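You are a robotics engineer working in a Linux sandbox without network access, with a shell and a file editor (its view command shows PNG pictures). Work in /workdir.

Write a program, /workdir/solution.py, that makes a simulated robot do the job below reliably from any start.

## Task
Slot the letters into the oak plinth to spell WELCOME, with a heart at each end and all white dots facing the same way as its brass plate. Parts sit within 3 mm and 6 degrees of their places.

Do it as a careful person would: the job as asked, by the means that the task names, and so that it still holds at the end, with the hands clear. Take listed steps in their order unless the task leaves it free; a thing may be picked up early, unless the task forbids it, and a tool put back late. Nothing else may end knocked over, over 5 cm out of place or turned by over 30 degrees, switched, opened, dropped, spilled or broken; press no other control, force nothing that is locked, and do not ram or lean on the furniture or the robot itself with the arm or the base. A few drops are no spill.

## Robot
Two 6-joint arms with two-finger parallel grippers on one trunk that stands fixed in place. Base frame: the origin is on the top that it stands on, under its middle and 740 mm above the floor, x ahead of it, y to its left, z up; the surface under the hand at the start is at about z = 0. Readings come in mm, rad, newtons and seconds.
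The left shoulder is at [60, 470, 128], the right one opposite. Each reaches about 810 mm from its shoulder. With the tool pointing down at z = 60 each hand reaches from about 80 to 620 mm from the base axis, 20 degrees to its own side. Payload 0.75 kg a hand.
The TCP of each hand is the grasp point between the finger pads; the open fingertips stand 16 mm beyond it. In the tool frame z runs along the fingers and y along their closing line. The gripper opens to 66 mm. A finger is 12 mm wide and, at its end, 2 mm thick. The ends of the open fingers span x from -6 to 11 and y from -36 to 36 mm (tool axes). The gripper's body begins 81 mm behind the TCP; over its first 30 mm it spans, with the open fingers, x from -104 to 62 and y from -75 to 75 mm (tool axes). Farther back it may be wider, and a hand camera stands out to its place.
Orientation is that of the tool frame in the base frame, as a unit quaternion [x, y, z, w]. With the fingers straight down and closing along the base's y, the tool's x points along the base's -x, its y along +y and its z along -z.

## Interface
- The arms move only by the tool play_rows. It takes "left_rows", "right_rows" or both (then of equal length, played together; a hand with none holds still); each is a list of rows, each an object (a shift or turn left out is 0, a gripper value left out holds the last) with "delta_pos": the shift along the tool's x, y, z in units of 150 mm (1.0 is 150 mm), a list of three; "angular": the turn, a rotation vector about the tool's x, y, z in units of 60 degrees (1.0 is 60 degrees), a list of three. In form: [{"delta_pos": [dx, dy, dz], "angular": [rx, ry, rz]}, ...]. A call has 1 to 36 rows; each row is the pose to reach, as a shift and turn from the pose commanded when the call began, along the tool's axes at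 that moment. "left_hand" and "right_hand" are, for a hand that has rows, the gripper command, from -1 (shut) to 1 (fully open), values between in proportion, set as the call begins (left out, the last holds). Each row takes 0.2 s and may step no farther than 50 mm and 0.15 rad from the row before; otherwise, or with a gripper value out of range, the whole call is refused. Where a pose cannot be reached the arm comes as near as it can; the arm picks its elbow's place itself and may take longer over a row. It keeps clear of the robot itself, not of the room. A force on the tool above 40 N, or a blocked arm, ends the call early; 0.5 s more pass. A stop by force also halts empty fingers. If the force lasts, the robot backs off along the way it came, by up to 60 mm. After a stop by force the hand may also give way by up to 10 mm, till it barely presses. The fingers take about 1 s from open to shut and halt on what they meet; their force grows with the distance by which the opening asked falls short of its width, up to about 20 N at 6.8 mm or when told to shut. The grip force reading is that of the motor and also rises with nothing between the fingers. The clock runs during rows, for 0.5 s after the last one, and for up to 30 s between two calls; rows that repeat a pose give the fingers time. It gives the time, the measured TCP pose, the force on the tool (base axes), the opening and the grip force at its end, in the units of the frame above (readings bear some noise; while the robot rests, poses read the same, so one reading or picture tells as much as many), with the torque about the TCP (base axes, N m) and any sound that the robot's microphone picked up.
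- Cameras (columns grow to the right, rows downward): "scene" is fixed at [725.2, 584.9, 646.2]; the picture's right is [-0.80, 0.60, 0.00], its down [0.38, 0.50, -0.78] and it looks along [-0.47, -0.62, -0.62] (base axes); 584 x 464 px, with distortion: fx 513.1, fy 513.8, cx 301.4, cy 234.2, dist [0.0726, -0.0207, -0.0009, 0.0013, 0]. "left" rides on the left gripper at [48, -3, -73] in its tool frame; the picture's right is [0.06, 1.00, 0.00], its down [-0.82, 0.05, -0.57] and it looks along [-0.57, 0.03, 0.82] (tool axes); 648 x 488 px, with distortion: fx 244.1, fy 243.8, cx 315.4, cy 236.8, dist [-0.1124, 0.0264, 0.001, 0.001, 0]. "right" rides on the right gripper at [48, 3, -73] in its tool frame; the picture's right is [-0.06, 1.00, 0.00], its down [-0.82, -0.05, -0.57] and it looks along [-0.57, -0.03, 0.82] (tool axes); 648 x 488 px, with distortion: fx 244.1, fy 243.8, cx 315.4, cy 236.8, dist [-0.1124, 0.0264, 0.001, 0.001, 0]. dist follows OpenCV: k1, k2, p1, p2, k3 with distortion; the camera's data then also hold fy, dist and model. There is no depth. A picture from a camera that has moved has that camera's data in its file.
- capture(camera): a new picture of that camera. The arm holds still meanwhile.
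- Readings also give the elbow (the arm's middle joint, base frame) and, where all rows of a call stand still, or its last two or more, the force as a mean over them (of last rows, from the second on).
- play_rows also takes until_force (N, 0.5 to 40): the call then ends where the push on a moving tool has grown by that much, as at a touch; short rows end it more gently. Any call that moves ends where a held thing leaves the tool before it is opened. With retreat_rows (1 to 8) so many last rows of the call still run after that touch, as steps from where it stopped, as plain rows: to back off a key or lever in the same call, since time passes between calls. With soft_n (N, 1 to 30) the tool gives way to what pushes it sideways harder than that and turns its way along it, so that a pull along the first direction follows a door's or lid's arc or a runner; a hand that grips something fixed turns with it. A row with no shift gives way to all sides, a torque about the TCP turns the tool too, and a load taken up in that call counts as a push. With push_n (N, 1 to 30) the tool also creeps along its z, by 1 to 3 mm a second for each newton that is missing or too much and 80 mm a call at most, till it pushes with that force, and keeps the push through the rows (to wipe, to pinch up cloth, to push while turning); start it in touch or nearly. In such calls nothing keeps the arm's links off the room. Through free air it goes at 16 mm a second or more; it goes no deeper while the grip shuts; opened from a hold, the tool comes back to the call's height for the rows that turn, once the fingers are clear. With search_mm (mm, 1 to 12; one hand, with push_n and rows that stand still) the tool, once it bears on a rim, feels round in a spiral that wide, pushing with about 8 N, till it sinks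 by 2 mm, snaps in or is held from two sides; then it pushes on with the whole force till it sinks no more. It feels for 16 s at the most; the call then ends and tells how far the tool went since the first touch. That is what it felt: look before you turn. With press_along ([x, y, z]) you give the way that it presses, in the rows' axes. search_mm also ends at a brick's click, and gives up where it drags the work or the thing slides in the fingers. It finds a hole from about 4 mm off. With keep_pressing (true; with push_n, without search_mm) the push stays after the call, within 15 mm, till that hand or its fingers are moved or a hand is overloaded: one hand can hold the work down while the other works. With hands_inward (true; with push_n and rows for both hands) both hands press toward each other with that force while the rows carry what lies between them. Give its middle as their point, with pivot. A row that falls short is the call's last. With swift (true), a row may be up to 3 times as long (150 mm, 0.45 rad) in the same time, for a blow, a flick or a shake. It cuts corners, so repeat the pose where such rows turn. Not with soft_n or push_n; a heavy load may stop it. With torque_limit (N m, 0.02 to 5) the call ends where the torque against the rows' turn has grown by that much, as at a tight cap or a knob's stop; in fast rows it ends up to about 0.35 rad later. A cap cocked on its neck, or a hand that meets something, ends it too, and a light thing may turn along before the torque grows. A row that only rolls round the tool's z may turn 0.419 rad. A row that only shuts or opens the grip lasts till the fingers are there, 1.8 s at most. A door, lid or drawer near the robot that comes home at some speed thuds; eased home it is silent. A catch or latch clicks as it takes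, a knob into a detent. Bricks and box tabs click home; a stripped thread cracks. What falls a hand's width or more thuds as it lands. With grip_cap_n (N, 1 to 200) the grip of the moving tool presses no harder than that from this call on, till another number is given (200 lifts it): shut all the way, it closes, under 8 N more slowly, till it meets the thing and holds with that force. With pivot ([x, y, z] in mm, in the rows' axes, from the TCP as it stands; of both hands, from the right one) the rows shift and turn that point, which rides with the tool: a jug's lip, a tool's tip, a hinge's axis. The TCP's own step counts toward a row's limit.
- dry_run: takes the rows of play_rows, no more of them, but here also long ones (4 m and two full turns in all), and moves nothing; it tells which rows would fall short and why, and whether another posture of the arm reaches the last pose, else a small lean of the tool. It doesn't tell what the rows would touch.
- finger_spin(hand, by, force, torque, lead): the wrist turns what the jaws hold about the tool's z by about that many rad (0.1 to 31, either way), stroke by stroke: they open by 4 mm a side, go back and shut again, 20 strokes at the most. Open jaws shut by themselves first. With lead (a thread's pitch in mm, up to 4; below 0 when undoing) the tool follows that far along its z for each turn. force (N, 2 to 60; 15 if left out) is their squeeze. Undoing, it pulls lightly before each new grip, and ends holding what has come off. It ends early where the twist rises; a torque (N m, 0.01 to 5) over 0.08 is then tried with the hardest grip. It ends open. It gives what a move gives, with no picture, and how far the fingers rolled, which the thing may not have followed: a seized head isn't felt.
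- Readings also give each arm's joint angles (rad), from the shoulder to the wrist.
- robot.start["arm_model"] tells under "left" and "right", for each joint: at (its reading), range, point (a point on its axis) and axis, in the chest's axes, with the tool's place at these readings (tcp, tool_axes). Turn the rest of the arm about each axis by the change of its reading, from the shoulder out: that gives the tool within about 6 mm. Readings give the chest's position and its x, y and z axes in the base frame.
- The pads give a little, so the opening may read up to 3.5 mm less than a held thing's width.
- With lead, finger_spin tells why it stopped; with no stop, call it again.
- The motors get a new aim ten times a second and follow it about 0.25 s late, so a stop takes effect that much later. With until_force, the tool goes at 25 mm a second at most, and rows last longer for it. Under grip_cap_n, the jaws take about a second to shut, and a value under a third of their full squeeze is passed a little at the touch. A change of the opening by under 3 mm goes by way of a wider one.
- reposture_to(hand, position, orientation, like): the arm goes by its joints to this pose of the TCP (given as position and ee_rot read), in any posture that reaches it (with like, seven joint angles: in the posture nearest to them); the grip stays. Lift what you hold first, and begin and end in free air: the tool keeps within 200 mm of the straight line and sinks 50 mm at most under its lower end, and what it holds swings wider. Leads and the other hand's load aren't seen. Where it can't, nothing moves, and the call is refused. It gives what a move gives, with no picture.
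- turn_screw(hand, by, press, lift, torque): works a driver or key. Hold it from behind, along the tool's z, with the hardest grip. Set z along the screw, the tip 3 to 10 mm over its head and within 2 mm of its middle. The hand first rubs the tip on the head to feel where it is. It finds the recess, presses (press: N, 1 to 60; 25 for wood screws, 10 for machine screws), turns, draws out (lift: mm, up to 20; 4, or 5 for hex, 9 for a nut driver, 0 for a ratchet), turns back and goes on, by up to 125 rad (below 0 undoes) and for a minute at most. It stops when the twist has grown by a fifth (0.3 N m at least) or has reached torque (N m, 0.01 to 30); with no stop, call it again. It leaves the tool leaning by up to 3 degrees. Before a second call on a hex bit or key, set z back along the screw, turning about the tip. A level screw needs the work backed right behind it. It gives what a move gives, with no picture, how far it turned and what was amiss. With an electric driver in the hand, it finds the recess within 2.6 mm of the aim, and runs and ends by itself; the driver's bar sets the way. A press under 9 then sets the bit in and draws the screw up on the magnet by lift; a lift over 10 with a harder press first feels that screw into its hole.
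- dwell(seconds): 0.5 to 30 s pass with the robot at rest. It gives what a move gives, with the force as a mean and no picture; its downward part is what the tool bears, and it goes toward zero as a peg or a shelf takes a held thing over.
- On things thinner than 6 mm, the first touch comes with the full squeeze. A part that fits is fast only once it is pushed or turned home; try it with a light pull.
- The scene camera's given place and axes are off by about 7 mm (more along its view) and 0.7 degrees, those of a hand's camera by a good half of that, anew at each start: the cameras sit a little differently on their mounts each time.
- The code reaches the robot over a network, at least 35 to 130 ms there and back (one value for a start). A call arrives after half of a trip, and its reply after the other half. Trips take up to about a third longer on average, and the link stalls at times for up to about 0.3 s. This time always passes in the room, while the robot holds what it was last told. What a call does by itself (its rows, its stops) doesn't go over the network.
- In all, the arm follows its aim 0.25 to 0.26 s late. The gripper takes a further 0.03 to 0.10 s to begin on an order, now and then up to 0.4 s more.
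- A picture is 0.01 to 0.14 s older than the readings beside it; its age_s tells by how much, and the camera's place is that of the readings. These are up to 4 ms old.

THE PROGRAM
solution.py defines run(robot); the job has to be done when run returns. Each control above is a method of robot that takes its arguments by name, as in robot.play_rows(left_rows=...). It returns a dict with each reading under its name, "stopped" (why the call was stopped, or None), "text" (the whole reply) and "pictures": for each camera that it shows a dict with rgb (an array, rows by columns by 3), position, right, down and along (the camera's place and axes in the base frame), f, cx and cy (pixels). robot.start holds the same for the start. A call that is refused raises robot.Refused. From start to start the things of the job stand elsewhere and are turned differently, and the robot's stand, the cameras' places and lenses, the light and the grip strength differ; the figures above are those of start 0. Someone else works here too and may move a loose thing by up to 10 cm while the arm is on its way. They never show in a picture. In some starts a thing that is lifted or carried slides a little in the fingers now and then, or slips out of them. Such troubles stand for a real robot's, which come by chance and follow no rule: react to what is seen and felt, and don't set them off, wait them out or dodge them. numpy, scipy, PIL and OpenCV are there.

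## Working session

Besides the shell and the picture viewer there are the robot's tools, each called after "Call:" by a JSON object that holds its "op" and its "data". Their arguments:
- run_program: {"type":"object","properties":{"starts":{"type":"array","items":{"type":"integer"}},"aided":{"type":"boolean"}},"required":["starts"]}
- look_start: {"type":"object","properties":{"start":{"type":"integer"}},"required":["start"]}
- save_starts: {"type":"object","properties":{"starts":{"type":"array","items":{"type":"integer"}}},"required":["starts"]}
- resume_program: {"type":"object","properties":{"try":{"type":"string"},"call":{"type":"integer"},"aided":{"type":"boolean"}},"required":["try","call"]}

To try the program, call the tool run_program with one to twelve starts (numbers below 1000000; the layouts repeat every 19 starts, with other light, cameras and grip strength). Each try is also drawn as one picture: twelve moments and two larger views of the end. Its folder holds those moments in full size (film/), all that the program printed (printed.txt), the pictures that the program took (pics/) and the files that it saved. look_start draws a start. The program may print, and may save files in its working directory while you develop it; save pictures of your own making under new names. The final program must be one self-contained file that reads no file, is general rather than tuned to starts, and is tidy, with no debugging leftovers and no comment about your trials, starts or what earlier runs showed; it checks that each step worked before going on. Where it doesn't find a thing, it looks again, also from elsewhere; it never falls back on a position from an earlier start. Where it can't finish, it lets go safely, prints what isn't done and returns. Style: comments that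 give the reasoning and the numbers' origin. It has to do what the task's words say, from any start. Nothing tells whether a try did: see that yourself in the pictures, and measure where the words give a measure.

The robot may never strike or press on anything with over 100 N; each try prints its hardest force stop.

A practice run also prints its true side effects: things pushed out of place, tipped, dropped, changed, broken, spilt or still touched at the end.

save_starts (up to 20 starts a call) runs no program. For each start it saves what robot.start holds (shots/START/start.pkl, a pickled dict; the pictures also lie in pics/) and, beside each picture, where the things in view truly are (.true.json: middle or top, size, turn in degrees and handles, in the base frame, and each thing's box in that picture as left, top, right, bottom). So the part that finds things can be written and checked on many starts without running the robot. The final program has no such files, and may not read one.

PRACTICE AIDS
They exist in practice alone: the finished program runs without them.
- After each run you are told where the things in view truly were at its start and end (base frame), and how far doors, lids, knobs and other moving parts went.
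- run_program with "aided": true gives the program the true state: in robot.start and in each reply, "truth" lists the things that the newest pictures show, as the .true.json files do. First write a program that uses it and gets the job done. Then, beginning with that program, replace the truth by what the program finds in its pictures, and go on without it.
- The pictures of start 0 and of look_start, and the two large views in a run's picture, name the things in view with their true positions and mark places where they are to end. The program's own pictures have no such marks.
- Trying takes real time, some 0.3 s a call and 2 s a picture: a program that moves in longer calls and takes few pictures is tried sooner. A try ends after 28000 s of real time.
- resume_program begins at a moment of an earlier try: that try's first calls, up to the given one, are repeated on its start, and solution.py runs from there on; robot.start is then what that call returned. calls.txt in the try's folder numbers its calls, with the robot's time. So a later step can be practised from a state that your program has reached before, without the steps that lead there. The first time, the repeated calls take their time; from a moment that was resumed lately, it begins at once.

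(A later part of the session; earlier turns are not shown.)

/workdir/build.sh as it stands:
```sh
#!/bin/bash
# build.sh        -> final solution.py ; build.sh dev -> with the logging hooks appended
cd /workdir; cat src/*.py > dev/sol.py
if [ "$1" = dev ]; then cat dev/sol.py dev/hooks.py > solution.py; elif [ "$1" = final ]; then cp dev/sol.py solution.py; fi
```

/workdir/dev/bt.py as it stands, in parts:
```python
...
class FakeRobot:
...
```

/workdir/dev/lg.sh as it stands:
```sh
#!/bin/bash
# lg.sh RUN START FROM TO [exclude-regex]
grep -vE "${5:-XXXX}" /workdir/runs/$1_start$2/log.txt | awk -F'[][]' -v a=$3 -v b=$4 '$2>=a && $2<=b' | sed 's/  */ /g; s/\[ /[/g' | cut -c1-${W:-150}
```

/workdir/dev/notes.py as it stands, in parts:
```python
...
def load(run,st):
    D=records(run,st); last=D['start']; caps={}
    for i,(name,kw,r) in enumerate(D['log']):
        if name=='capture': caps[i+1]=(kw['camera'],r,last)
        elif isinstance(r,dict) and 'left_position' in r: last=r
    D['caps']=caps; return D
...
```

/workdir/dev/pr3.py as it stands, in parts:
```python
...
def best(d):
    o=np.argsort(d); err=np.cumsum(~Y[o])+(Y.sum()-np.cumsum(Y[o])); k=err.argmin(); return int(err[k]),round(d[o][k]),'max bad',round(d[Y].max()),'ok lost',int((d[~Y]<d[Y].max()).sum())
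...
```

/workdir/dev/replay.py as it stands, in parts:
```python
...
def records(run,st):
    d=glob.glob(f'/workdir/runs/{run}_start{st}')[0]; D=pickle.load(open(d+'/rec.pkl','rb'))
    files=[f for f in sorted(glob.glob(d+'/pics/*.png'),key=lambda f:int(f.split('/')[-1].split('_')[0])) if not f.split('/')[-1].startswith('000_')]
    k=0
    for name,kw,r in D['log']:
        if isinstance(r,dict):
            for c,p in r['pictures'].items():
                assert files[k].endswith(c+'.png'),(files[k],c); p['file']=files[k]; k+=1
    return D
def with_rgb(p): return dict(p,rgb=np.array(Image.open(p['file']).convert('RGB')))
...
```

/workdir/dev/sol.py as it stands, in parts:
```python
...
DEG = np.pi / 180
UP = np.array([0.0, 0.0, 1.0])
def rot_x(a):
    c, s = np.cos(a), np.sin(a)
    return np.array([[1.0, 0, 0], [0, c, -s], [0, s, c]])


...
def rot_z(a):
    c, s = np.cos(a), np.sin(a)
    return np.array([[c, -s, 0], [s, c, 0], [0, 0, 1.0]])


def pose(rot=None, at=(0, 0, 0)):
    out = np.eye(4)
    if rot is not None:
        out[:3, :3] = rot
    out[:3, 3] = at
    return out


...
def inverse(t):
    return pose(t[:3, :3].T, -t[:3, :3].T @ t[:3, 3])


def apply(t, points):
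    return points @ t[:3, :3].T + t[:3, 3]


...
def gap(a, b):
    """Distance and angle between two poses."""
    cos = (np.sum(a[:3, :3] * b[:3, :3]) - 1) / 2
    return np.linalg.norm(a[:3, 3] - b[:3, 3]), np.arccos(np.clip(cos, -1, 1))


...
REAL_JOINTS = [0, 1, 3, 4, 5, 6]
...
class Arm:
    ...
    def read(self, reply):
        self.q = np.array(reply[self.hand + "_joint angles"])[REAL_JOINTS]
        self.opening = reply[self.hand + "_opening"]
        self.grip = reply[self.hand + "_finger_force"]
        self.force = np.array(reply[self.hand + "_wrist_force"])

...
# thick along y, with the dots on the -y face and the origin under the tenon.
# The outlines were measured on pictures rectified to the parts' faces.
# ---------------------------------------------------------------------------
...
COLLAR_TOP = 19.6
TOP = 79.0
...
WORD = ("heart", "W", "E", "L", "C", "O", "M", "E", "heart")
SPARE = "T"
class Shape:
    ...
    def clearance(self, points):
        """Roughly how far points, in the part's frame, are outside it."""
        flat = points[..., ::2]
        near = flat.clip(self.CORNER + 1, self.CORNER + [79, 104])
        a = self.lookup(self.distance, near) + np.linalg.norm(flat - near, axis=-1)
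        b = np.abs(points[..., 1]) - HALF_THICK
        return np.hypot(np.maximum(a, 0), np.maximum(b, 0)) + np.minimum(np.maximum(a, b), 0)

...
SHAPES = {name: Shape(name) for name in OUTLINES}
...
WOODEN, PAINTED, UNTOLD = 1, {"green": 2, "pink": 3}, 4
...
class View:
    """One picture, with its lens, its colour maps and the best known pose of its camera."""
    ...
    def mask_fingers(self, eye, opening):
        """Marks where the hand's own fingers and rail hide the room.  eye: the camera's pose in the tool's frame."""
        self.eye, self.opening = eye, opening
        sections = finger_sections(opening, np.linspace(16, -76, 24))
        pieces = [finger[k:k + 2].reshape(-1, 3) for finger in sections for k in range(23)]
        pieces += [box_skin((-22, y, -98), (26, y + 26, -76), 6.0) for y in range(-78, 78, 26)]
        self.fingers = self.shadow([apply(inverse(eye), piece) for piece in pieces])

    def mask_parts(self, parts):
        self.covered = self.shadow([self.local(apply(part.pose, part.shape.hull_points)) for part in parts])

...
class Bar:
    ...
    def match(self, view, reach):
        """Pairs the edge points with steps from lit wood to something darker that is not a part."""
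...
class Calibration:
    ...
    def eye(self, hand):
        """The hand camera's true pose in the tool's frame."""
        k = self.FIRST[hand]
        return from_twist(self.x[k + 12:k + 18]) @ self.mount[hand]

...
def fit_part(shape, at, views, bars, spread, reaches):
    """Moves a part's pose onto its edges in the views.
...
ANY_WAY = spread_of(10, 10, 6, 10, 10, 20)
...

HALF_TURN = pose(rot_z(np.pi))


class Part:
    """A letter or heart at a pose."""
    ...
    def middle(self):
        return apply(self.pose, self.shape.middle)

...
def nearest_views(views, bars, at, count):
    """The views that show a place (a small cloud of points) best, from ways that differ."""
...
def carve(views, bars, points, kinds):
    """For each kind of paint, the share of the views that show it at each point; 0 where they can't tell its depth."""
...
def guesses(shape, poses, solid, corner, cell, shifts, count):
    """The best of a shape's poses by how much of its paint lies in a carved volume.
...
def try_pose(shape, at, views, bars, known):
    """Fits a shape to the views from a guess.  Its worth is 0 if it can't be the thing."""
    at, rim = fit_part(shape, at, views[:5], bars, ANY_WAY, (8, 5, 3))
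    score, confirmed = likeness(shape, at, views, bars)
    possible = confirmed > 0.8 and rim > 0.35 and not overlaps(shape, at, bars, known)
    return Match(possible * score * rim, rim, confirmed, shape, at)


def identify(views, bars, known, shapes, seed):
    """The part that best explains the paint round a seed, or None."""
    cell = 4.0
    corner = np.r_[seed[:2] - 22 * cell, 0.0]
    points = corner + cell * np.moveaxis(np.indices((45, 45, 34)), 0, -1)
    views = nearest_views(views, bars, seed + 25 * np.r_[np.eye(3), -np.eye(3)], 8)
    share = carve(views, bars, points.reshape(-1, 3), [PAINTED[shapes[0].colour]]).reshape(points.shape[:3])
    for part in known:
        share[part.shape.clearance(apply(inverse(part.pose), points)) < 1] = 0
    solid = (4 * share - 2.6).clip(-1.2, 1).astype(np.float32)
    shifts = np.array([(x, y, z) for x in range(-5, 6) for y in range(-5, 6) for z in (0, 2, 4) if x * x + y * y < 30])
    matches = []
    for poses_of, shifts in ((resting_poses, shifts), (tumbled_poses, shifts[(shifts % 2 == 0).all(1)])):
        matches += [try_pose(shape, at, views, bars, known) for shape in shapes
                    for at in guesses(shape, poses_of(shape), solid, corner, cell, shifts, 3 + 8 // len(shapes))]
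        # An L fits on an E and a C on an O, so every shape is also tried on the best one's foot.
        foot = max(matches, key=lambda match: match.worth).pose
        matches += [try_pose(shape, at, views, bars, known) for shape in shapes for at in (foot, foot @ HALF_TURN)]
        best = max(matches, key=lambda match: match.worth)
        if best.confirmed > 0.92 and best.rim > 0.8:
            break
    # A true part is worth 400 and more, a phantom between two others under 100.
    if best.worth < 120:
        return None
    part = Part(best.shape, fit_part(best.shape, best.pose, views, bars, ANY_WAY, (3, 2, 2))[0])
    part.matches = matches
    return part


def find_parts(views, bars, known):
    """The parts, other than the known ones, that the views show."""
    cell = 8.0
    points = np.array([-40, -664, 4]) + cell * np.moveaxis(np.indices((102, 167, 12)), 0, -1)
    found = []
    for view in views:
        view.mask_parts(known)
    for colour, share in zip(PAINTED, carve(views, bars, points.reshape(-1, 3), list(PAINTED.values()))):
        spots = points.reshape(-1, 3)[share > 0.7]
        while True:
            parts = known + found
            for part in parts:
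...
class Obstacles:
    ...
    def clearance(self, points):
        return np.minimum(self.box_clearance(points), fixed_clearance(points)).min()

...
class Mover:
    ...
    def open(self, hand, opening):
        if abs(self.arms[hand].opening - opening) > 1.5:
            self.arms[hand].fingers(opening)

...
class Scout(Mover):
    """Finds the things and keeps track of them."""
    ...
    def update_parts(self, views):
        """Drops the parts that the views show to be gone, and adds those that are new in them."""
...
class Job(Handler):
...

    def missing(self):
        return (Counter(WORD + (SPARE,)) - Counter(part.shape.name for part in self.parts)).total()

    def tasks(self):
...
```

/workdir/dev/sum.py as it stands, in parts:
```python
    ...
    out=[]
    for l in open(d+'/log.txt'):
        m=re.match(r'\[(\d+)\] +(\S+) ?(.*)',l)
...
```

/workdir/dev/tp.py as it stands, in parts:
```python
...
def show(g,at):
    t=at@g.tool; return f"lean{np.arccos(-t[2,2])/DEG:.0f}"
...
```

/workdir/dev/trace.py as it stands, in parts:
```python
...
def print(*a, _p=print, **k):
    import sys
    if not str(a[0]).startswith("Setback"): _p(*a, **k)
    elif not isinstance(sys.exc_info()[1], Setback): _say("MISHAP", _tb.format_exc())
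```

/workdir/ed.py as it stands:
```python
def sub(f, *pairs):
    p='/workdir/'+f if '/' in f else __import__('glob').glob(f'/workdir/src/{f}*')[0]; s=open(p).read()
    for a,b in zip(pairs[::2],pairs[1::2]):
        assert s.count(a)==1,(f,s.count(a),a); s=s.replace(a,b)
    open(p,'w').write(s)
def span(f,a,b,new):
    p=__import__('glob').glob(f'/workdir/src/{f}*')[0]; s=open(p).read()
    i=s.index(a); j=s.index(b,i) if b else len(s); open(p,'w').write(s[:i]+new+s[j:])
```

```bash
cd /workdir; cat > /tmp/e.py <<'E'
from ed import *
span('65', 'def identify(', None, '''def identify(views, bars, known, shapes, seed):
    """How well each shape explains the paint round a seed, the best first."""
    cell = 4.0
    corner = np.r_[seed[:2] - 22 * cell, 0.0]
    points = corner + cell * np.moveaxis(np.indices((45, 45, 34)), 0, -1)
    share = carve(views, bars, points.reshape(-1, 3), [PAINTED[shapes[0].colour]]).reshape(points.shape[:3])
    for part in known:
        share[part.shape.clearance(apply(inverse(part.pose), points)) < 1] = 0
    solid = (4 * share - 2.6).clip(-1.2, 1).astype(np.float32)
    shifts = np.array([(x, y, z) for x in range(-5, 6) for y in range(-5, 6) for z in (0, 2, 4) if x * x + y * y < 30])
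    matches = []
    for poses_of, shifts in ((resting_poses, shifts), (tumbled_poses, shifts[(shifts % 2 == 0).all(1)])):
        matches += [try_pose(shape, at, views, bars, known) for shape in shapes
                    for at in guesses(shape, poses_of(shape), solid, corner, cell, shifts, 3 + 10 // len(shapes))]
        # An L fits on an E and a C on an O, so every shape is also tried on the best one's foot.
        foot = max(matches, key=lambda match: match.worth).pose
        matches += [try_pose(shape, at, views, bars, known) for shape in shapes for at in (foot, foot @ HALF_TURN)]
        matches.sort(key=lambda match: -match.worth)
        if matches[0].confirmed > 0.92 and matches[0].rim > 0.8:
            break
    return matches


def lacking(parts):
    """The names of the parts that a list lacks."""
    return Counter(WORD + (SPARE,)) - Counter(part.shape.name for part in parts)


def find_part(views, bars, known, colour, seed, strict):
    """The lacking part at a seed, or None.  If strict, it has to beat all other shapes clearly."""
    views = nearest_views(views, bars, seed + 25 * np.r_[np.eye(3), -np.eye(3)], 8)
    shapes = [shape for name, shape in SHAPES.items() if shape.colour == colour and (strict or name in lacking(known))]
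    best, *rest = identify(views, bars, known, shapes, seed)
    rival = max([match.worth for match in rest if match.shape is not best.shape], default=0)
    # A true part is worth 400 and more, a phantom between two others under 100.
    if best.worth < 120 or best.shape.name not in lacking(known):
        return None
    # The closest rival, a C on an O, is worth a tenth less where the views show the C's gap.
    if strict and (best.rim < 0.75 or rival > 0.95 * best.worth):
        return None
    return Part(best.shape, fit_part(best.shape, best.pose, views, bars, ANY_WAY, (3, 2, 2))[0])


def find_parts(views, bars, known):
    """The parts, other than the known ones, that the views show.

    The plain ones are taken first; that leaves fewer names and less paint for the doubtful ones.
    """
    cell = 8.0
    points = (np.array([-40, -664, 4]) + cell * np.moveaxis(np.indices((102, 167, 12)), 0, -1)).reshape(-1, 3)
    parts = list(known)
    for view in views:
        view.mask_parts(parts)
    shares = carve(views, bars, points, list(PAINTED.values()))
    for (colour, share), strict in itertools.product(zip(PAINTED, shares), (True, False)):
        spots = points[share > 0.7]
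        while any(SHAPES[name].colour == colour for name in lacking(parts)):
            for part in parts:
                spots = spots[part.shape.clearance(apply(inverse(part.pose), spots)) > 7]
            near = np.linalg.norm(spots[:, None] - spots, axis=-1) < 30
            # The smallest part fills 30 cells.
            if not len(spots) or near.sum(1).max() < 10:
                break
            cluster = near[near.sum(1).argmax()]
            part = find_part(views, bars, parts, colour, spots[cluster].mean(0), strict)
            if part:
                parts.append(part)
                for view in views:
                    view.mask_parts(parts)
            else:
                spots = spots[~cluster]
    return parts[len(known):]


''')
sub('65', '''    """How well each shape explains the paint round a seed, the best first."""''', '''    """Matches of the shapes with the paint round a seed, the best first."""''')
sub('90', '''    def missing(self):
        return (Counter(WORD + (SPARE,)) - Counter(part.shape.name for part in self.parts)).total()
''', '''    def missing(self):
        return lacking(self.parts).total()
''')
E
PYTHONPATH=. python /tmp/e.py; ./build.sh; cd dev; export OMP_NUM_THREADS=1 OPENBLAS_NUM_THREADS=1
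cat > sr.py <<'E'
# sr.py RUN:START... : replays every search with the recorded calibration; prints what is found against the truth
from bt import *
import sol
for a in sys.argv[1:]:
    run,st=a.split(':'); st=int(st); D=load(run,st); calls=sorted(D['caps'])
    L=open(glob.glob(f'/workdir/runs/{run}_start{st}')[0]+'/log.txt').read().split('\n')
    notes=[n for n in D['notes'] if n['kind']=='look']
    for i,l in enumerate(L):
        if 'SEARCH' not in l: continue
        c0=int(l[1:l.index(']')]); l2=next((m for m in L[i:] if '  found' in m),None)
        if not l2: continue
        c1=int(l2[1:l2.index(']')]); ns=[n for n in notes if c0<n['call']<=c1]
        if not ns: continue
        V=[]; T={}
        for n in ns:
            c=max(c for c in calls if c<=n['call']); cam,r,last=D['caps'][c]
            v=View(cam,with_rgb(r['pictures'][cam]),np.array(last[cam+'_joint angles'])[REAL_JOINTS]); v.mask_fingers(n['eye'],last[cam+'_opening']); v.pose=n['pose']; V.append(v)
            T.update({(t['name'],tuple(np.round(np.array(t['centre'])/20))):t for t in r.get('truth') or [] if 'dotted' in t['name']})
        w=Scout(FakeRobot(D['start']))
        for b,p in zip(w.bars,ns[-1]['bars']): b.pose=p
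        w.cal.bars=w.bars; w.parts=[Part(SHAPES[a_],b) for a_,b in ns[-1]['parts']]; old=list(w.parts); t0=time.time(); w.update_parts(V); out=[]
        for p in w.parts:
            if p not in old and T:
                t=min(T.values(),key=lambda t:np.linalg.norm(p.middle()-t['centre']))
                e=np.linalg.norm(p.middle()-t['centre']); dt=np.arccos(np.clip(p.pose[2,2],-1,1))/DEG-t['tilt']
                out.append(('BAD ' if NAME[t['name']]!=p.shape.name or e>9 or abs(dt)>5 else '')+f"{p.shape.name}/{NAME[t['name']]} e{e:.0f} dt{dt:.0f} tilt{t['tilt']}")
        print(a,c0,len(V),'views',round(time.time()-t0),'s','total',len(w.parts),'was',l2.split('total')[-1],out,flush=True)
E
(timeout 560 python sr.py 021:38 021:41 021:42 020:20 > /tmp/a.txt 2>&1; python sv.py 021:39 018:46 >> /tmp/a.txt 2>&1 ) & timeout 560 python sr.py 021:50 021:51 020:28 020:31 020:32 020:49 020:65 > /tmp/b.txt 2>&1; wait; cat /tmp/a.txt /tmp/b.txt
```

```text
021:38 79 4 views 2 s total 10 was  10 ['O/O e5 dt0 tilt90']
021:38 518 4 views 2 s total 10 was  10 ['O/O e2 dt-0 tilt90']
021:38 585 4 views 2 s total 10 was  10 ['O/O e5 dt-1 tilt93']
021:38 711 4 views 2 s total 9 was  9 ['O/O e4 dt-0 tilt92']
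021:38 821 4 views 2 s total 10 was  10 ['E/E e3 dt0 tilt0']
021:38 846 4 views 1 s total 10 was  10 ['E/E e4 dt-2 tilt95']
021:38 872 4 views 4 s total 10 was  10 ['E/E e4 dt0 tilt114']
021:38 894 4 views 2 s total 10 was  10 ['E/E e2 dt0 tilt90']
021:38 924 4 views 2 s total 10 was  10 ['E/E e3 dt-0 tilt90']
021:38 957 4 views 2 s total 10 was  10 ['E/E e3 dt0 tilt0']
021:41 97 4 views 2 s total 10 was  10 ['E/E e3 dt0 tilt0']
021:41 122 4 views 2 s total 10 was  10 ['E/E e4 dt-1 tilt95']
021:41 170 4 views 2 s total 10 was  10 ['E/E e4 dt-0 tilt90']
021:41 201 4 views 2 s total 10 was  10 ['E/E e3 dt0 tilt90']
021:41 222 4 views 10 s total 10 was  10 ['E/E e4 dt1 tilt90', 'O/O e4 dt-1 tilt93']
021:41 465 4 views 2 s total 10 was  10 ['E/E e3 dt-1 tilt95']
021:41 721 4 views 2 s total 10 was  10 ['O/O e2 dt-1 tilt92']
021:41 752 4 views 3 s total 10 was  10 ['O/O e4 dt-0 tilt90']
021:42 214 4 views 2 s total 10 was  10 ['M/M e6 dt0 tilt116', 'heart/heart e6 dt-0 tilt74']
021:42 252 4 views 2 s total 10 was  10 ['M/M e5 dt0 tilt0']
021:42 308 4 views 2 s total 10 was  10 ['L/L e7 dt-0 tilt90']
021:42 1138 4 views 2 s total 10 was  10 ['L/L e6 dt1 tilt90']
021:42 1257 4 views 2 s total 10 was  10 ['E/E e8 dt-0 tilt75']
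021:42 1288 4 views 2 s total 10 was  10 ['E/E e6 dt-1 tilt95']
021:42 1375 4 views 1 s total 10 was  10 ['heart/heart e6 dt0 tilt0']
020:20 388 4 views 3 s total 10 was  10 ['W/W e5 dt-0 tilt88', 'T/T e3 dt1 tilt0']
020:20 491 4 views 2 s total 10 was  10 ['W/W e5 dt-0 tilt90']
021:39 10 parts 34 s []
018:46 10 parts 28 s ['E [ 2.4 -2.3  0.8] dyaw -0 dtilt 0 sure inf']
021:50 146 4 views 4 s total 10 was  10 ['BAD C/C e15 dt1 tilt90']
021:50 169 4 views 2 s total 10 was  10 ['C/C e3 dt-1 tilt92']
021:50 213 4 views 2 s total 10 was  10 ['C/C e2 dt-0 tilt90']
021:50 238 4 views 2 s total 10 was  10 ['C/C e2 dt0 tilt91']
021:50 267 4 views 1 s total 10 was  10 ['heart/heart e2 dt-2 tilt90']
021:50 297 4 views 1 s total 10 was  10 ['heart/heart e2 dt0 tilt0']
021:50 395 4 views 2 s total 10 was  10 ['L/L e2 dt-0 tilt118']
021:50 561 4 views 2 s total 10 was  10 ['L/L e2 dt0 tilt0']
021:50 643 4 views 2 s total 10 was  10 ['C/C e2 dt1 tilt91']
021:50 662 4 views 2 s total 10 was  10 ['C/C e2 dt0 tilt91']
021:51 82 4 views 2 s total 10 was  10 ['M/M e5 dt-1 tilt90']
021:51 102 4 views 2 s total 10 was  10 ['E/E e6 dt1 tilt77']
021:51 438 4 views 2 s total 10 was  10 ['E/E e6 dt0 tilt90']
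021:51 504 4 views 2 s total 10 was  10 ['E/E e7 dt1 tilt90']
021:51 603 4 views 2 s total 10 was  10 ['E/E e6 dt-0 tilt90']
021:51 1002 4 views 2 s total 10 was  10 ['E/E e7 dt-0 tilt90']
021:51 1079 4 views 2 s total 10 was  10 ['M/M e6 dt-0 tilt90']
021:51 1098 4 views 2 s total 10 was  10 ['M/M e6 dt-0 tilt90']
021:51 1117 4 views 2 s total 10 was  10 ['M/M e6 dt-0 tilt90']
021:51 1473 4 views 2 s total 10 was  10 ['M/M e7 dt0 tilt90']
020:28 272 4 views 2 s total 10 was  10 ['E/E e3 dt-1 tilt95']
020:49 153 4 views 4 s total 10 was  10 ['M/M e3 dt-0 tilt90', 'O/O e2 dt-0 tilt65']
020:49 453 4 views 2 s total 10 was  10 ['E/E e3 dt-0 tilt90']
```

```bash
cd /workdir; python dev/sum.py 021; W=190 dev/lg.sh 021 50 140 240 'glide|look' | head -50
```

```text
021_start38 SURVEY@46 M->6r O->5r [76 INJECTED] [78 O has slipped out] search O->5lB(t) [517 O doesn't look as expected] search O->5lB(t) ~ O->5r [582 INJECTED] [584 O has slipped out] search mv1 O->5r(t) ~ [647 plinth or a holder is no longer where it was] BARS m again(t) O->5r [680 O has slid in fingers] m again(t) O->5r [708 INJECTED] [710 O has slipped out] search SURVEY@762 O->5r w E->7l ~ [809 way down is not clear] again(t) [820 E doesn't look as expected] search E->7l [843 INJECTED] [845 E has slipped out] search E->7r(t) [869 INJECTED] [871 E has slipped out] search E->7rB(t) [891 INJECTED] [893 E has slipped out] search E->7rB(t) [923 E doesn't look as expected] search E->7lB(t) ~ [956 E doesn't look as expected] search E->7l C->4r heart->8lB(t) heart->8l L->3l(t) L->3r E->2r W->1l(t) ~ W->1r heart->0r ~ END@1202 real 1528 

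021_start39 SURVEY@51 SURVEY@91 M->6r ~ w ~ E->7l ~ C->4r [148 INJECTED] [150 C has slipped out] search O->5r [173 O is not between fingers] search C->4r(t) C->4l(t) C->4r [235 INJECTED] [238 C has slipped out] search C->4r(t) C->4r ~ w f ~ heart->8l w f ~ L->3r w ~ E->2r [363 INJECTED] [366 E has slipped out] search O->5r(t) [382 O is not between fingers] search mv1 E->2r [402 INJECTED] [404 E has slipped out] search heart->0r W->1l(t) ~ W->1r DRAG@474 search O->5rB(t) [503 INJECTED] [505 O has slipped out] search O->5l(t) [545 INJECTED] [548 O has slipped out] search O->5r(t) O->5l(t) O->5r ~ SURVEY@691 SURVEY@736 SURVEY@777 END@779 real 1472 

021_start41 SURVEY@46 M->6r w E->7lB(t) ~ [96 E doesn't look as expected] search E->7l [119 INJECTED] [121 E has slipped out] search E->7r(t) E->7l [166 INJECTED] [169 E has slipped out] search E->7rB(t) [200 E doesn't look as expected] search E->7lB(t) [219 INJECTED] [221 E has slipped out] search E->7rB(t) E->7rB(t) E->7r [461 INJECTED] [464 E has slipped out] search E->7l(t) ~ E->7l O->5r(t) O->5r [718 INJECTED] [720 O has slipped out] search O->5l(t) [748 INJECTED] [751 O has slipped out] search O->5rB(t) O->5r w f C->4r heart->8l L->3l(t) L->3r E->2rB(t) E->2r ~ W->1l(t) W->1r heart->0r END@1124 real 1401 

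021_start42 SURVEY@46 C->4r w O->5l(t) ~ O->5l ~ w M->6r(t) M->6l [210 INJECTED] [213 M has slipped out] search M->6lB(t) mv0 [251 M doesn't look as expected] search M->6l ~ L->3r [305 INJECTED] [307 L has slipped out] search L->3lB(t) [1135 INJECTED] [1137 L has slipped out] search L->3lB(t) ~ L->3r ~ w E->7l E->2r [1254 INJECTED] [1256 E has slipped out] search E->2rB(t) [1284 INJECTED] [1287 E has slipped out] search E->2l(t) ~ E->2r ~ w f ~ heart->8lB(t) [1372 INJECTED] [1374 heart has slipped out] search heart->8l ~ W->1r w heart->0r ~ ~ END@1471 real 1307 

021_start50 SURVEY@49 M->6r O->5r E->7l heart->8l ~ C->4r [143 INJECTED] [145 C has slipped out] search C->4rB(t) [166 INJECTED] [168 C has slipped out] search C->4r(t) C->4r [210 INJECTED] [212 C has slipped out] search C->4lB(t) [235 INJECTED] [237 C has slipped out] search heart->0r [263 INJECTED] [266 heart has slipped out] search heart->0rB(t) ~ [296 heart doesn't look as expected] search heart->0r ~ E->2r ~ L->3l(t) [392 INJECTED] [394 L has slipped out] search L->3r(t) ~ L->3r(t) [560 L doesn't look as expected] search L->3r W->1l(t) W->1r ~ DRAG@638 search mv1 DRAG@656 search mv1 C->4rB(t) ~ ~ C->4rB(t) [1237 plinth or a holder is no longer where it was] BARS m again(t) C->4r END@1289 real 1403 

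021_start51 SURVEY@46 O->5r ~ M->6r [79 INJECTED] [81 M has slipped out] search E->2r [99 INJECTED] [101 E has slipped out] search E->2rB(t) [435 INJECTED] [437 E has slipped out] search C->4r heart->0r E->2rB(t) [490 plinth or a holder is no longer where it was] BARS E->2rB(t) [502 E is not between fingers] search heart->8l L->3r W->1r E->2rB(t) [600 INJECTED] [602 E has slipped out] search E->2rB(t) E->2lB(t) E->2r [999 INJECTED] [1001 E has slipped out] search E->2rB(t) E->2r E->7l w ~ DRAG@1073 search DRAG@1093 search DRAG@1112 search M->6rB(t) M->6rB(t) [1470 INJECTED] [1472 M has slipped out] search M->6lB(t) M->6l END@1541 real 1390 

[140] note [0.5 -0.2 0.6 -0.2 -1.1 -0.6] share 0.89 TRUTH d [-1.6 1. 0.4] dyaw 0.7 tilt 0 (est 0.1)
[141] held 17.2 27.0 off plan [-0.9 0. 0.8 0. 0. 0. ]
[143] SETBACK INJECTED
[145] SETBACK the C has slipped out
[146] SEARCH [398.7 -115.6 189.6]
[157] found [('C', '[452.8 -107.7 39.7] yaw 45 up [2 100 1]', np.float64(inf))] total 10
[158] PICK C->4 right B pad [0. 4. 17.3] x [0. 0.8 -0.6] lean 52>38 cost 13.2 [230. 0. 0.] yaw 120 up [0 0 100]
[160] locate C [0. 0.4 0.1 0. -0. 0. ] share 0.79 TRUTH d [-3. 2.5 1.5] dyaw 0.3 tilt 90 (est 89.5)
[163] note [-0. -0.1 0. -1.4 0.5 0.2] share 0.88 TRUTH d [-2.3 2.1 1.5] dyaw -0.5 tilt 90 (est 89.4)
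[164] held 47.0 26.6 off plan [-0.8 0. 0.5 0. 0.4 0. ]
[166] SETBACK INJECTED
[168] SETBACK the C has slipped out
[169] SEARCH [350.2 -33.6 168.4]
[179] found [('C', '[375.6 -52.5 25.1] yaw -59 up [100 0 -2]', np.float64(inf))] total 10
[181] PICK C->4 right A pad [7. 0. 27.] x [-0.7 0. 0.7] lean 46>45 cost 11.0 [230. 0. 0.] yaw -15 up [0 0 100]
[184] locate C [0.1 -0.3 -1. -0.4 -0.1 0.1] share 0.90 TRUTH d [-2.4 2.6 1.3] dyaw -0.1 tilt 92 (est 91.3)
[187] note [1.2 0.1 1.3 0.3 -1.9 0.3] share 0.86 TRUTH d [-3. 2.2 1.2] dyaw 5.4 tilt 92 (est 91.3)
[188] held 17.4 27.5 off plan [1.5 0. 3.1 0. -0.1 0. ]
[191] check [0.7 -0.1 0.2 -0. -0.7 -0.2] share 0.88/0.86 TRUTH d [-1.3 0.3 -1. ] dyaw 0.2 tilt 1 (est 0.2)
[193] check [0.6 -0. 0.2 0. -0.7 -0. ] share 0.91/0.86 TRUTH d [-1.4 1.3 -0.8] dyaw 0.3 tilt 0 (est 0.4)
[196] check [-0.3 0. 0.3 0. 0.3 -0. ] share 0.89/0.86 TRUTH d [-1.2 0.8 -1.7] dyaw -0.0 tilt 0 (est 0.3)
[199] locate C [0.5 0. 0.1 0. 0. 0.3] share 0.95 TRUTH d [-1.5 0.9 -0.4] dyaw 0.3 tilt 0 (est 0.0)
[200] PICK C->4 right A pad [-15. 0. 37.] x [-0.9 0. -0.5] lean 30>30 cost 2.5 SEAT
[204] locate C [-0.6 0.2 0.2 0. 0.4 -0.3] share 0.90 TRUTH d [-1.8 1.2 -0.2] dyaw 0.1 tilt 0 (est 0.4)
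[207] note [-2.1 -0. -0.1 -0. 0.9 0.1] share 0.64 TRUTH d [-2. 0.7 -0.2] dyaw 0.2 tilt 0 (est 0.4)
[208] held 16.8 26.6 off plan [2.4 0. 1.3 0. -0.3 0. ]
[210] SETBACK INJECTED
[212] SETBACK the C has slipped out
[213] SEARCH [475.5 -97. 217.4]
[224] found [('C', '[429.2 -89.4 9.7] yaw 77 up [0 -100 0]', np.float64(inf))] total 10
[224] PICK C->4 left B pad [0. -4. 17.3] x [-0. -0.6 -0.8] lean 37>52 cost 16.0 [230. 0. 0.] yaw 150 up [0 0 100]
[229] locate C [0. -0.4 -0.1 0.1 -0.4 -0. ] share 0.97 TRUTH d [-1.2 1.2 1.2] dyaw 0.5 tilt 90 (est 89.9)
[232] note [-0.5 -1.4 0.5 -1.2 0. -0.5] share 0.88 TRUTH d [-1.2 1.2 1.3] dyaw 0.4 tilt 90 (est 89.9)
[233] held 46.8 27.5 off plan [-0.9 0. -0.2 0. 0.1 0. ]
[235] SETBACK INJECTED
[237] SETBACK the C has slipped out
[238] SEARCH [339.7 -63. 163.4]
```

```bash
cd /workdir/dev; sed -e 's/^        if not ns: continue/        if not ns or c0!=int(os.environ["C0"]): continue/' -e 's/^import sol/import sol,os\n_i=sol.identify\ndef idf(*a):\n    M=_i(*a)\n    for m in M[:8]: print("   ",m.shape.name,round(m.worth),round(m.rim,2),round(m.confirmed,2),apply(m.pose,m.shape.middle).round(0),m.pose[:3,2].round(2),m.pose[:3,1].round(2))\n    print(); return M\nsol.identify=idf/' sr.py > sr2.py; C0=146 python sr2.py 021:50
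```

```text
    C 543 0.84 0.91 [ 495. -149.   40.] [-0.72  0.69 -0.01] [ 0.01  0.   -1.  ]
    C 411 0.67 0.9 [ 495. -149.   41.] [-0.79  0.6   0.13] [-0.07  0.12 -0.99]
    C 316 0.49 0.85 [ 493. -150.   38.] [-0.61  0.74  0.27] [-0.47 -0.07 -0.88]
    C 279 0.68 0.89 [ 495. -150.   40.] [-0.78  0.62 -0.04] [-0.11 -0.2  -0.97]
    C 230 0.5 0.84 [ 495. -149.   42.] [-0.67  0.67  0.32] [-0.02  0.41 -0.91]
    L 103 0.36 0.81 [ 492. -149.   43.] [-0.73  0.56  0.38] [-0.23  0.32 -0.92]
    L 32 0.36 0.81 [ 493. -150.   40.] [-0.8   0.59  0.1 ] [-0.1   0.03 -0.99]
    W 0 0.4 0.82 [ 490. -155.   51.] [ 0.09  0.06 -0.99] [-0.01 -1.   -0.07]

021:50 146 4 views 3 s total 10 was  10 ['BAD C/C e15 dt1 tilt90']
```

```bash
cd /workdir; cat > /tmp/e.py <<'E'
from ed import *
span('65', '''        # An L fits on an E''', '''        if matches[0].confirmed''', '''        # An L fits on an E and a C on an O, and most letters fit on themselves upside down.
        for turn in (np.eye(4), UPSIDE_DOWN):
            best = max(matches, key=lambda match: match.worth)
            matches += [try_pose(shape, best.pose @ turn @ flip, views, bars, known)
                        for shape in (shapes if turn is not UPSIDE_DOWN else [best.shape])
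                        for flip in (np.eye(4), HALF_TURN)]
        matches.sort(key=lambda match: -match.worth)
''')
E
cat > /tmp/e.py <<'E'
from ed import *
span('65', '''    matches = []
''', '''    return matches
''', '''    matches = []

    def add(trials):
        matches.extend(try_pose(shape, at, views, bars, known) for shape, at in trials)
        matches.sort(key=lambda match: -match.worth)
        return matches[0]

    for poses_of, shifts in ((resting_poses, shifts), (tumbled_poses, shifts[(shifts % 2 == 0).all(1)])):
        best = add((shape, at) for shape in shapes
                   for at in guesses(shape, poses_of(shape), solid, corner, cell, shifts, 3 + 10 // len(shapes)))
        # An L fits on an E and a C on an O, and the paint of many letters fits on itself upside down.
        best = add(itertools.product(shapes, (best.pose, best.pose @ HALF_TURN)))
        best = add((best.shape, best.pose @ UPSIDE_DOWN @ turn) for turn in (np.eye(4), HALF_TURN))
        if best.confirmed > 0.92 and best.rim > 0.8:
            break
''')
sub('65', 'HALF_TURN = pose(rot_z(np.pi))\n', 'HALF_TURN = pose(rot_z(np.pi))\nUPSIDE_DOWN = pose(rot_x(np.pi), (COLLAR_TOP + TOP) * UP)\n')
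E
PYTHONPATH=. python /tmp/e.py; ./build.sh; cd dev; C0=146 python sr2.py 021:50; cd ..; W=190 dev/lg.sh 021 38 625 650 | head -50;  W=190 dev/lg.sh 021 50 1215 1240 | head -50; W=190 dev/lg.sh 021 51 484 505 | head -50
```

```text
    C 2417 0.92 0.99 [ 481. -135.   40.] [ 0.71 -0.7   0.01] [-0.02 -0.    1.  ]
    C 543 0.84 0.91 [ 495. -149.   40.] [-0.72  0.69 -0.01] [ 0.01  0.   -1.  ]
    C 411 0.67 0.9 [ 495. -149.   41.] [-0.79  0.6   0.13] [-0.07  0.12 -0.99]
    C 316 0.49 0.85 [ 493. -150.   38.] [-0.61  0.74  0.27] [-0.47 -0.07 -0.88]
    C 279 0.68 0.89 [ 495. -150.   40.] [-0.78  0.62 -0.04] [-0.11 -0.2  -0.97]
    C 230 0.5 0.84 [ 495. -149.   42.] [-0.67  0.67  0.32] [-0.02  0.41 -0.91]
    L 103 0.36 0.81 [ 492. -149.   43.] [-0.73  0.56  0.38] [-0.23  0.32 -0.92]
    L 32 0.36 0.81 [ 493. -150.   40.] [-0.8   0.59  0.1 ] [-0.1   0.03 -0.99]

021:50 146 4 views 4 s total 10 was  10 ['C/C e4 dt-1 tilt90']
[631] PICK O->5 right A pad [13. 0. 65.] x [-0.5 0. 0.9] lean 32>60 cost 15.6 [260. -30. 0.] yaw -150 up [0 0 100]
[634] look right [(72, 74), (2, 2), (71, 77)] slack [-0.3 -0.3 0.7 -0. -0. 0. ]
[634] locate O [0.2 -0.1 0.7 -0. -0.1 -0.1] share 0.94 TRUTH d [-1.4 4. 1.1] dyaw -3.2 tilt 93 (est 92.0)
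[637] look right [(8, 18), (14, 14), (13, 13)] slack [-0.4 0.3 0.5 0. -0.1 0. ]
[637] note [2.4 0. 0. -0. -2.4 -0. ] share 0.90 TRUTH d [-1.3 3. 1.1] dyaw -8.2 tilt 93 (est 92.0)
[638] glide miss [-0.1 0. -1. ] ang 0.2 z 74.5 F [-0.4 0.3 -3.6]
[638] held 17.2 33.0 off plan [-0.9 0. 0.2 0. 0. 0. ]
[642] look right [(123, 123), (7, 7), (74, 74)] slack [0.2 -0.2 0.1 -0.1 0. -0. ]
[642] note [2.3 0. -0.1 -0. -2.3 -0. ] share 0.95 TRUTH d [-2. 2.2 -0.5] dyaw 0.3 tilt 3 (est 2.9)
[642] check* [-4.6 0.1 0.3 -0.1 2.8 -0. ] share 0.95/0.90 TRUTH d [-2. 2.2 -0.5] dyaw 0.3 tilt 3 (est 2.9)
[644] look right [(34, 44), (21, 21), (84, 84)] slack [0.4 -0.6 0.1 -0.1 0. -0. ]
[644] check [0. -0.1 0.1 -0.1 -0.1 -0.1] share 0.91/0.95 TRUTH d [-1.2 3.1 1.1] dyaw 0.2 tilt 1 (est 0.3)
[645] glide miss [0.4 -0.9 0.2] ang 0.1 z 70.5 F [-1.2 -4.9 1.3]
[646] glide miss [0.1 -0.1 1.4] ang 0.3 z 67.8 F [-0.9 -0.7 3.8]
[647] look right [(14, 32), (21, 21), (85, 85)] slack [0.2 -0.4 -0. -0. 0. -0. ]
[647] SETBACK the plinth or a holder is no longer where it was
[1216] look right [(0, 0), (0, 0), (0, 0)] slack [0. 0. 0. 0. 0. 0.]
[1216] note [-0.9 1.1 -0.3 0. 0.6 0.4] share 0.85 TRUTH d [-1.9 0.6 2. ] dyaw 1.3 tilt 96 (est 96.7)
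[1216] check* [0.4 -0.2 -1.5 -7.1 0.3 -0.4] share 0.90/0.49 TRUTH d [-1.9 0.6 2. ] dyaw 1.3 tilt 96 (est 96.7)
[1217] glide miss [1.4 -1.2 -0.1] ang 0.6 z 27.4 F [2. 8. -0.1]
[1218] glide miss [-0.7 -1. 2.6] ang 0.2 z 26.1 F [-1.7 -5.3 6. ]
[1219] glide miss [0. 0. 2.5] ang 0.0 z 26.1 F [-1.8 -3.8 9.1]
[1220] look right [(0, 0), (0, 0), (0, 0)] slack [0. 0. 0. 0. 0. 0.]
[1220] check [-0.5 -1.3 -0.2 -0.5 0.6 -0.3] share 0.88/0.85 TRUTH d [-1.3 -0.4 1.5] dyaw 0.6 tilt 90 (est 90.1)
[1223] look right [(0, 0), (37, 37), (0, 0)] slack [0.3 -0. 0.1 -0. 0. 0.1]
[1223] locate C [-1.9 -0.5 -1.7 -0.3 1.2 0. ] share 0.86 TRUTH d [-1.6 -0. 0.3] dyaw -0.2 tilt 90 (est 90.3)
[1229] PICK C->4 right B pad [0. -4. 17.3] x [-0. -0.7 -0.7] lean 45>45 cost 16.8 [230. 0. 0.] yaw 60 up [0 0 100]
[1234] look right [(15, 15), (24, 24), (25, 25)] slack [0.2 -0. -0.1 0. -0. -0. ]
[1234] locate C [0.6 -0.4 -0.3 0. -0. -0.2] share 0.96 TRUTH d [-1. 0.2 0.7] dyaw -0.1 tilt 90 (est 90.3)
[1237] look right [(0, 0), (5, 23), (0, 0)] slack [0. 0. 0. 0. 0. 0.]
[1237] SETBACK the plinth or a holder is no longer where it was
[485] look right [(39, 39), (32, 32), (0, 0)] slack [0. -0. -0.1 0. 0. -0. ]
[485] locate heart [-0.6 -0.2 0.3 -0.1 0.2 -0.4] share 0.95 TRUTH d [4.5 1.8 0.6] dyaw -0.4 tilt 0 (est 0.2)
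[486] PICK E->2 right B pad [0. -4. 73.5] x [-0. -0.7 -0.7] lean 45>45 cost 12.5 [230. -90. 0.] yaw 30 up [0 0 100]
[490] look right [(6, 27), (27, 27), (28, 28)] slack [-0. -0.1 0. 0. -0. -0. ]
[490] SETBACK the plinth or a holder is no longer where it was
[494] BARS [array([0.2, -1. , -0.1]), array([0.4, -1.2, -0. ]), array([0.1, -1.4, -0.1])]
[494] PICK E->2 right B pad [-2.5 -4. 49.3] x [-0. -0.4 -0.9] lean 23>68 cost 13.4 [230. -90. 0.] yaw -60 up [0 0 100]
[498] look right [(0, 0), (26, 26), (0, 0)] slack [0. -0.1 0. 0. -0. 0. ]
[498] locate E [-0.2 -0.3 -0.1 -0. 0.2 -0.2] share 0.97 TRUTH d [6. 2.3 0.2] dyaw -0.4 tilt 90 (est 90.1)
[500] glide miss [-0.8 -0.1 -0.6] ang 0.3 z 19.9 F [0.8 4.3 -2.8]
[502] SETBACK the E is not between the fingers
[504] SEARCH [174. -120.7 9.2]
```

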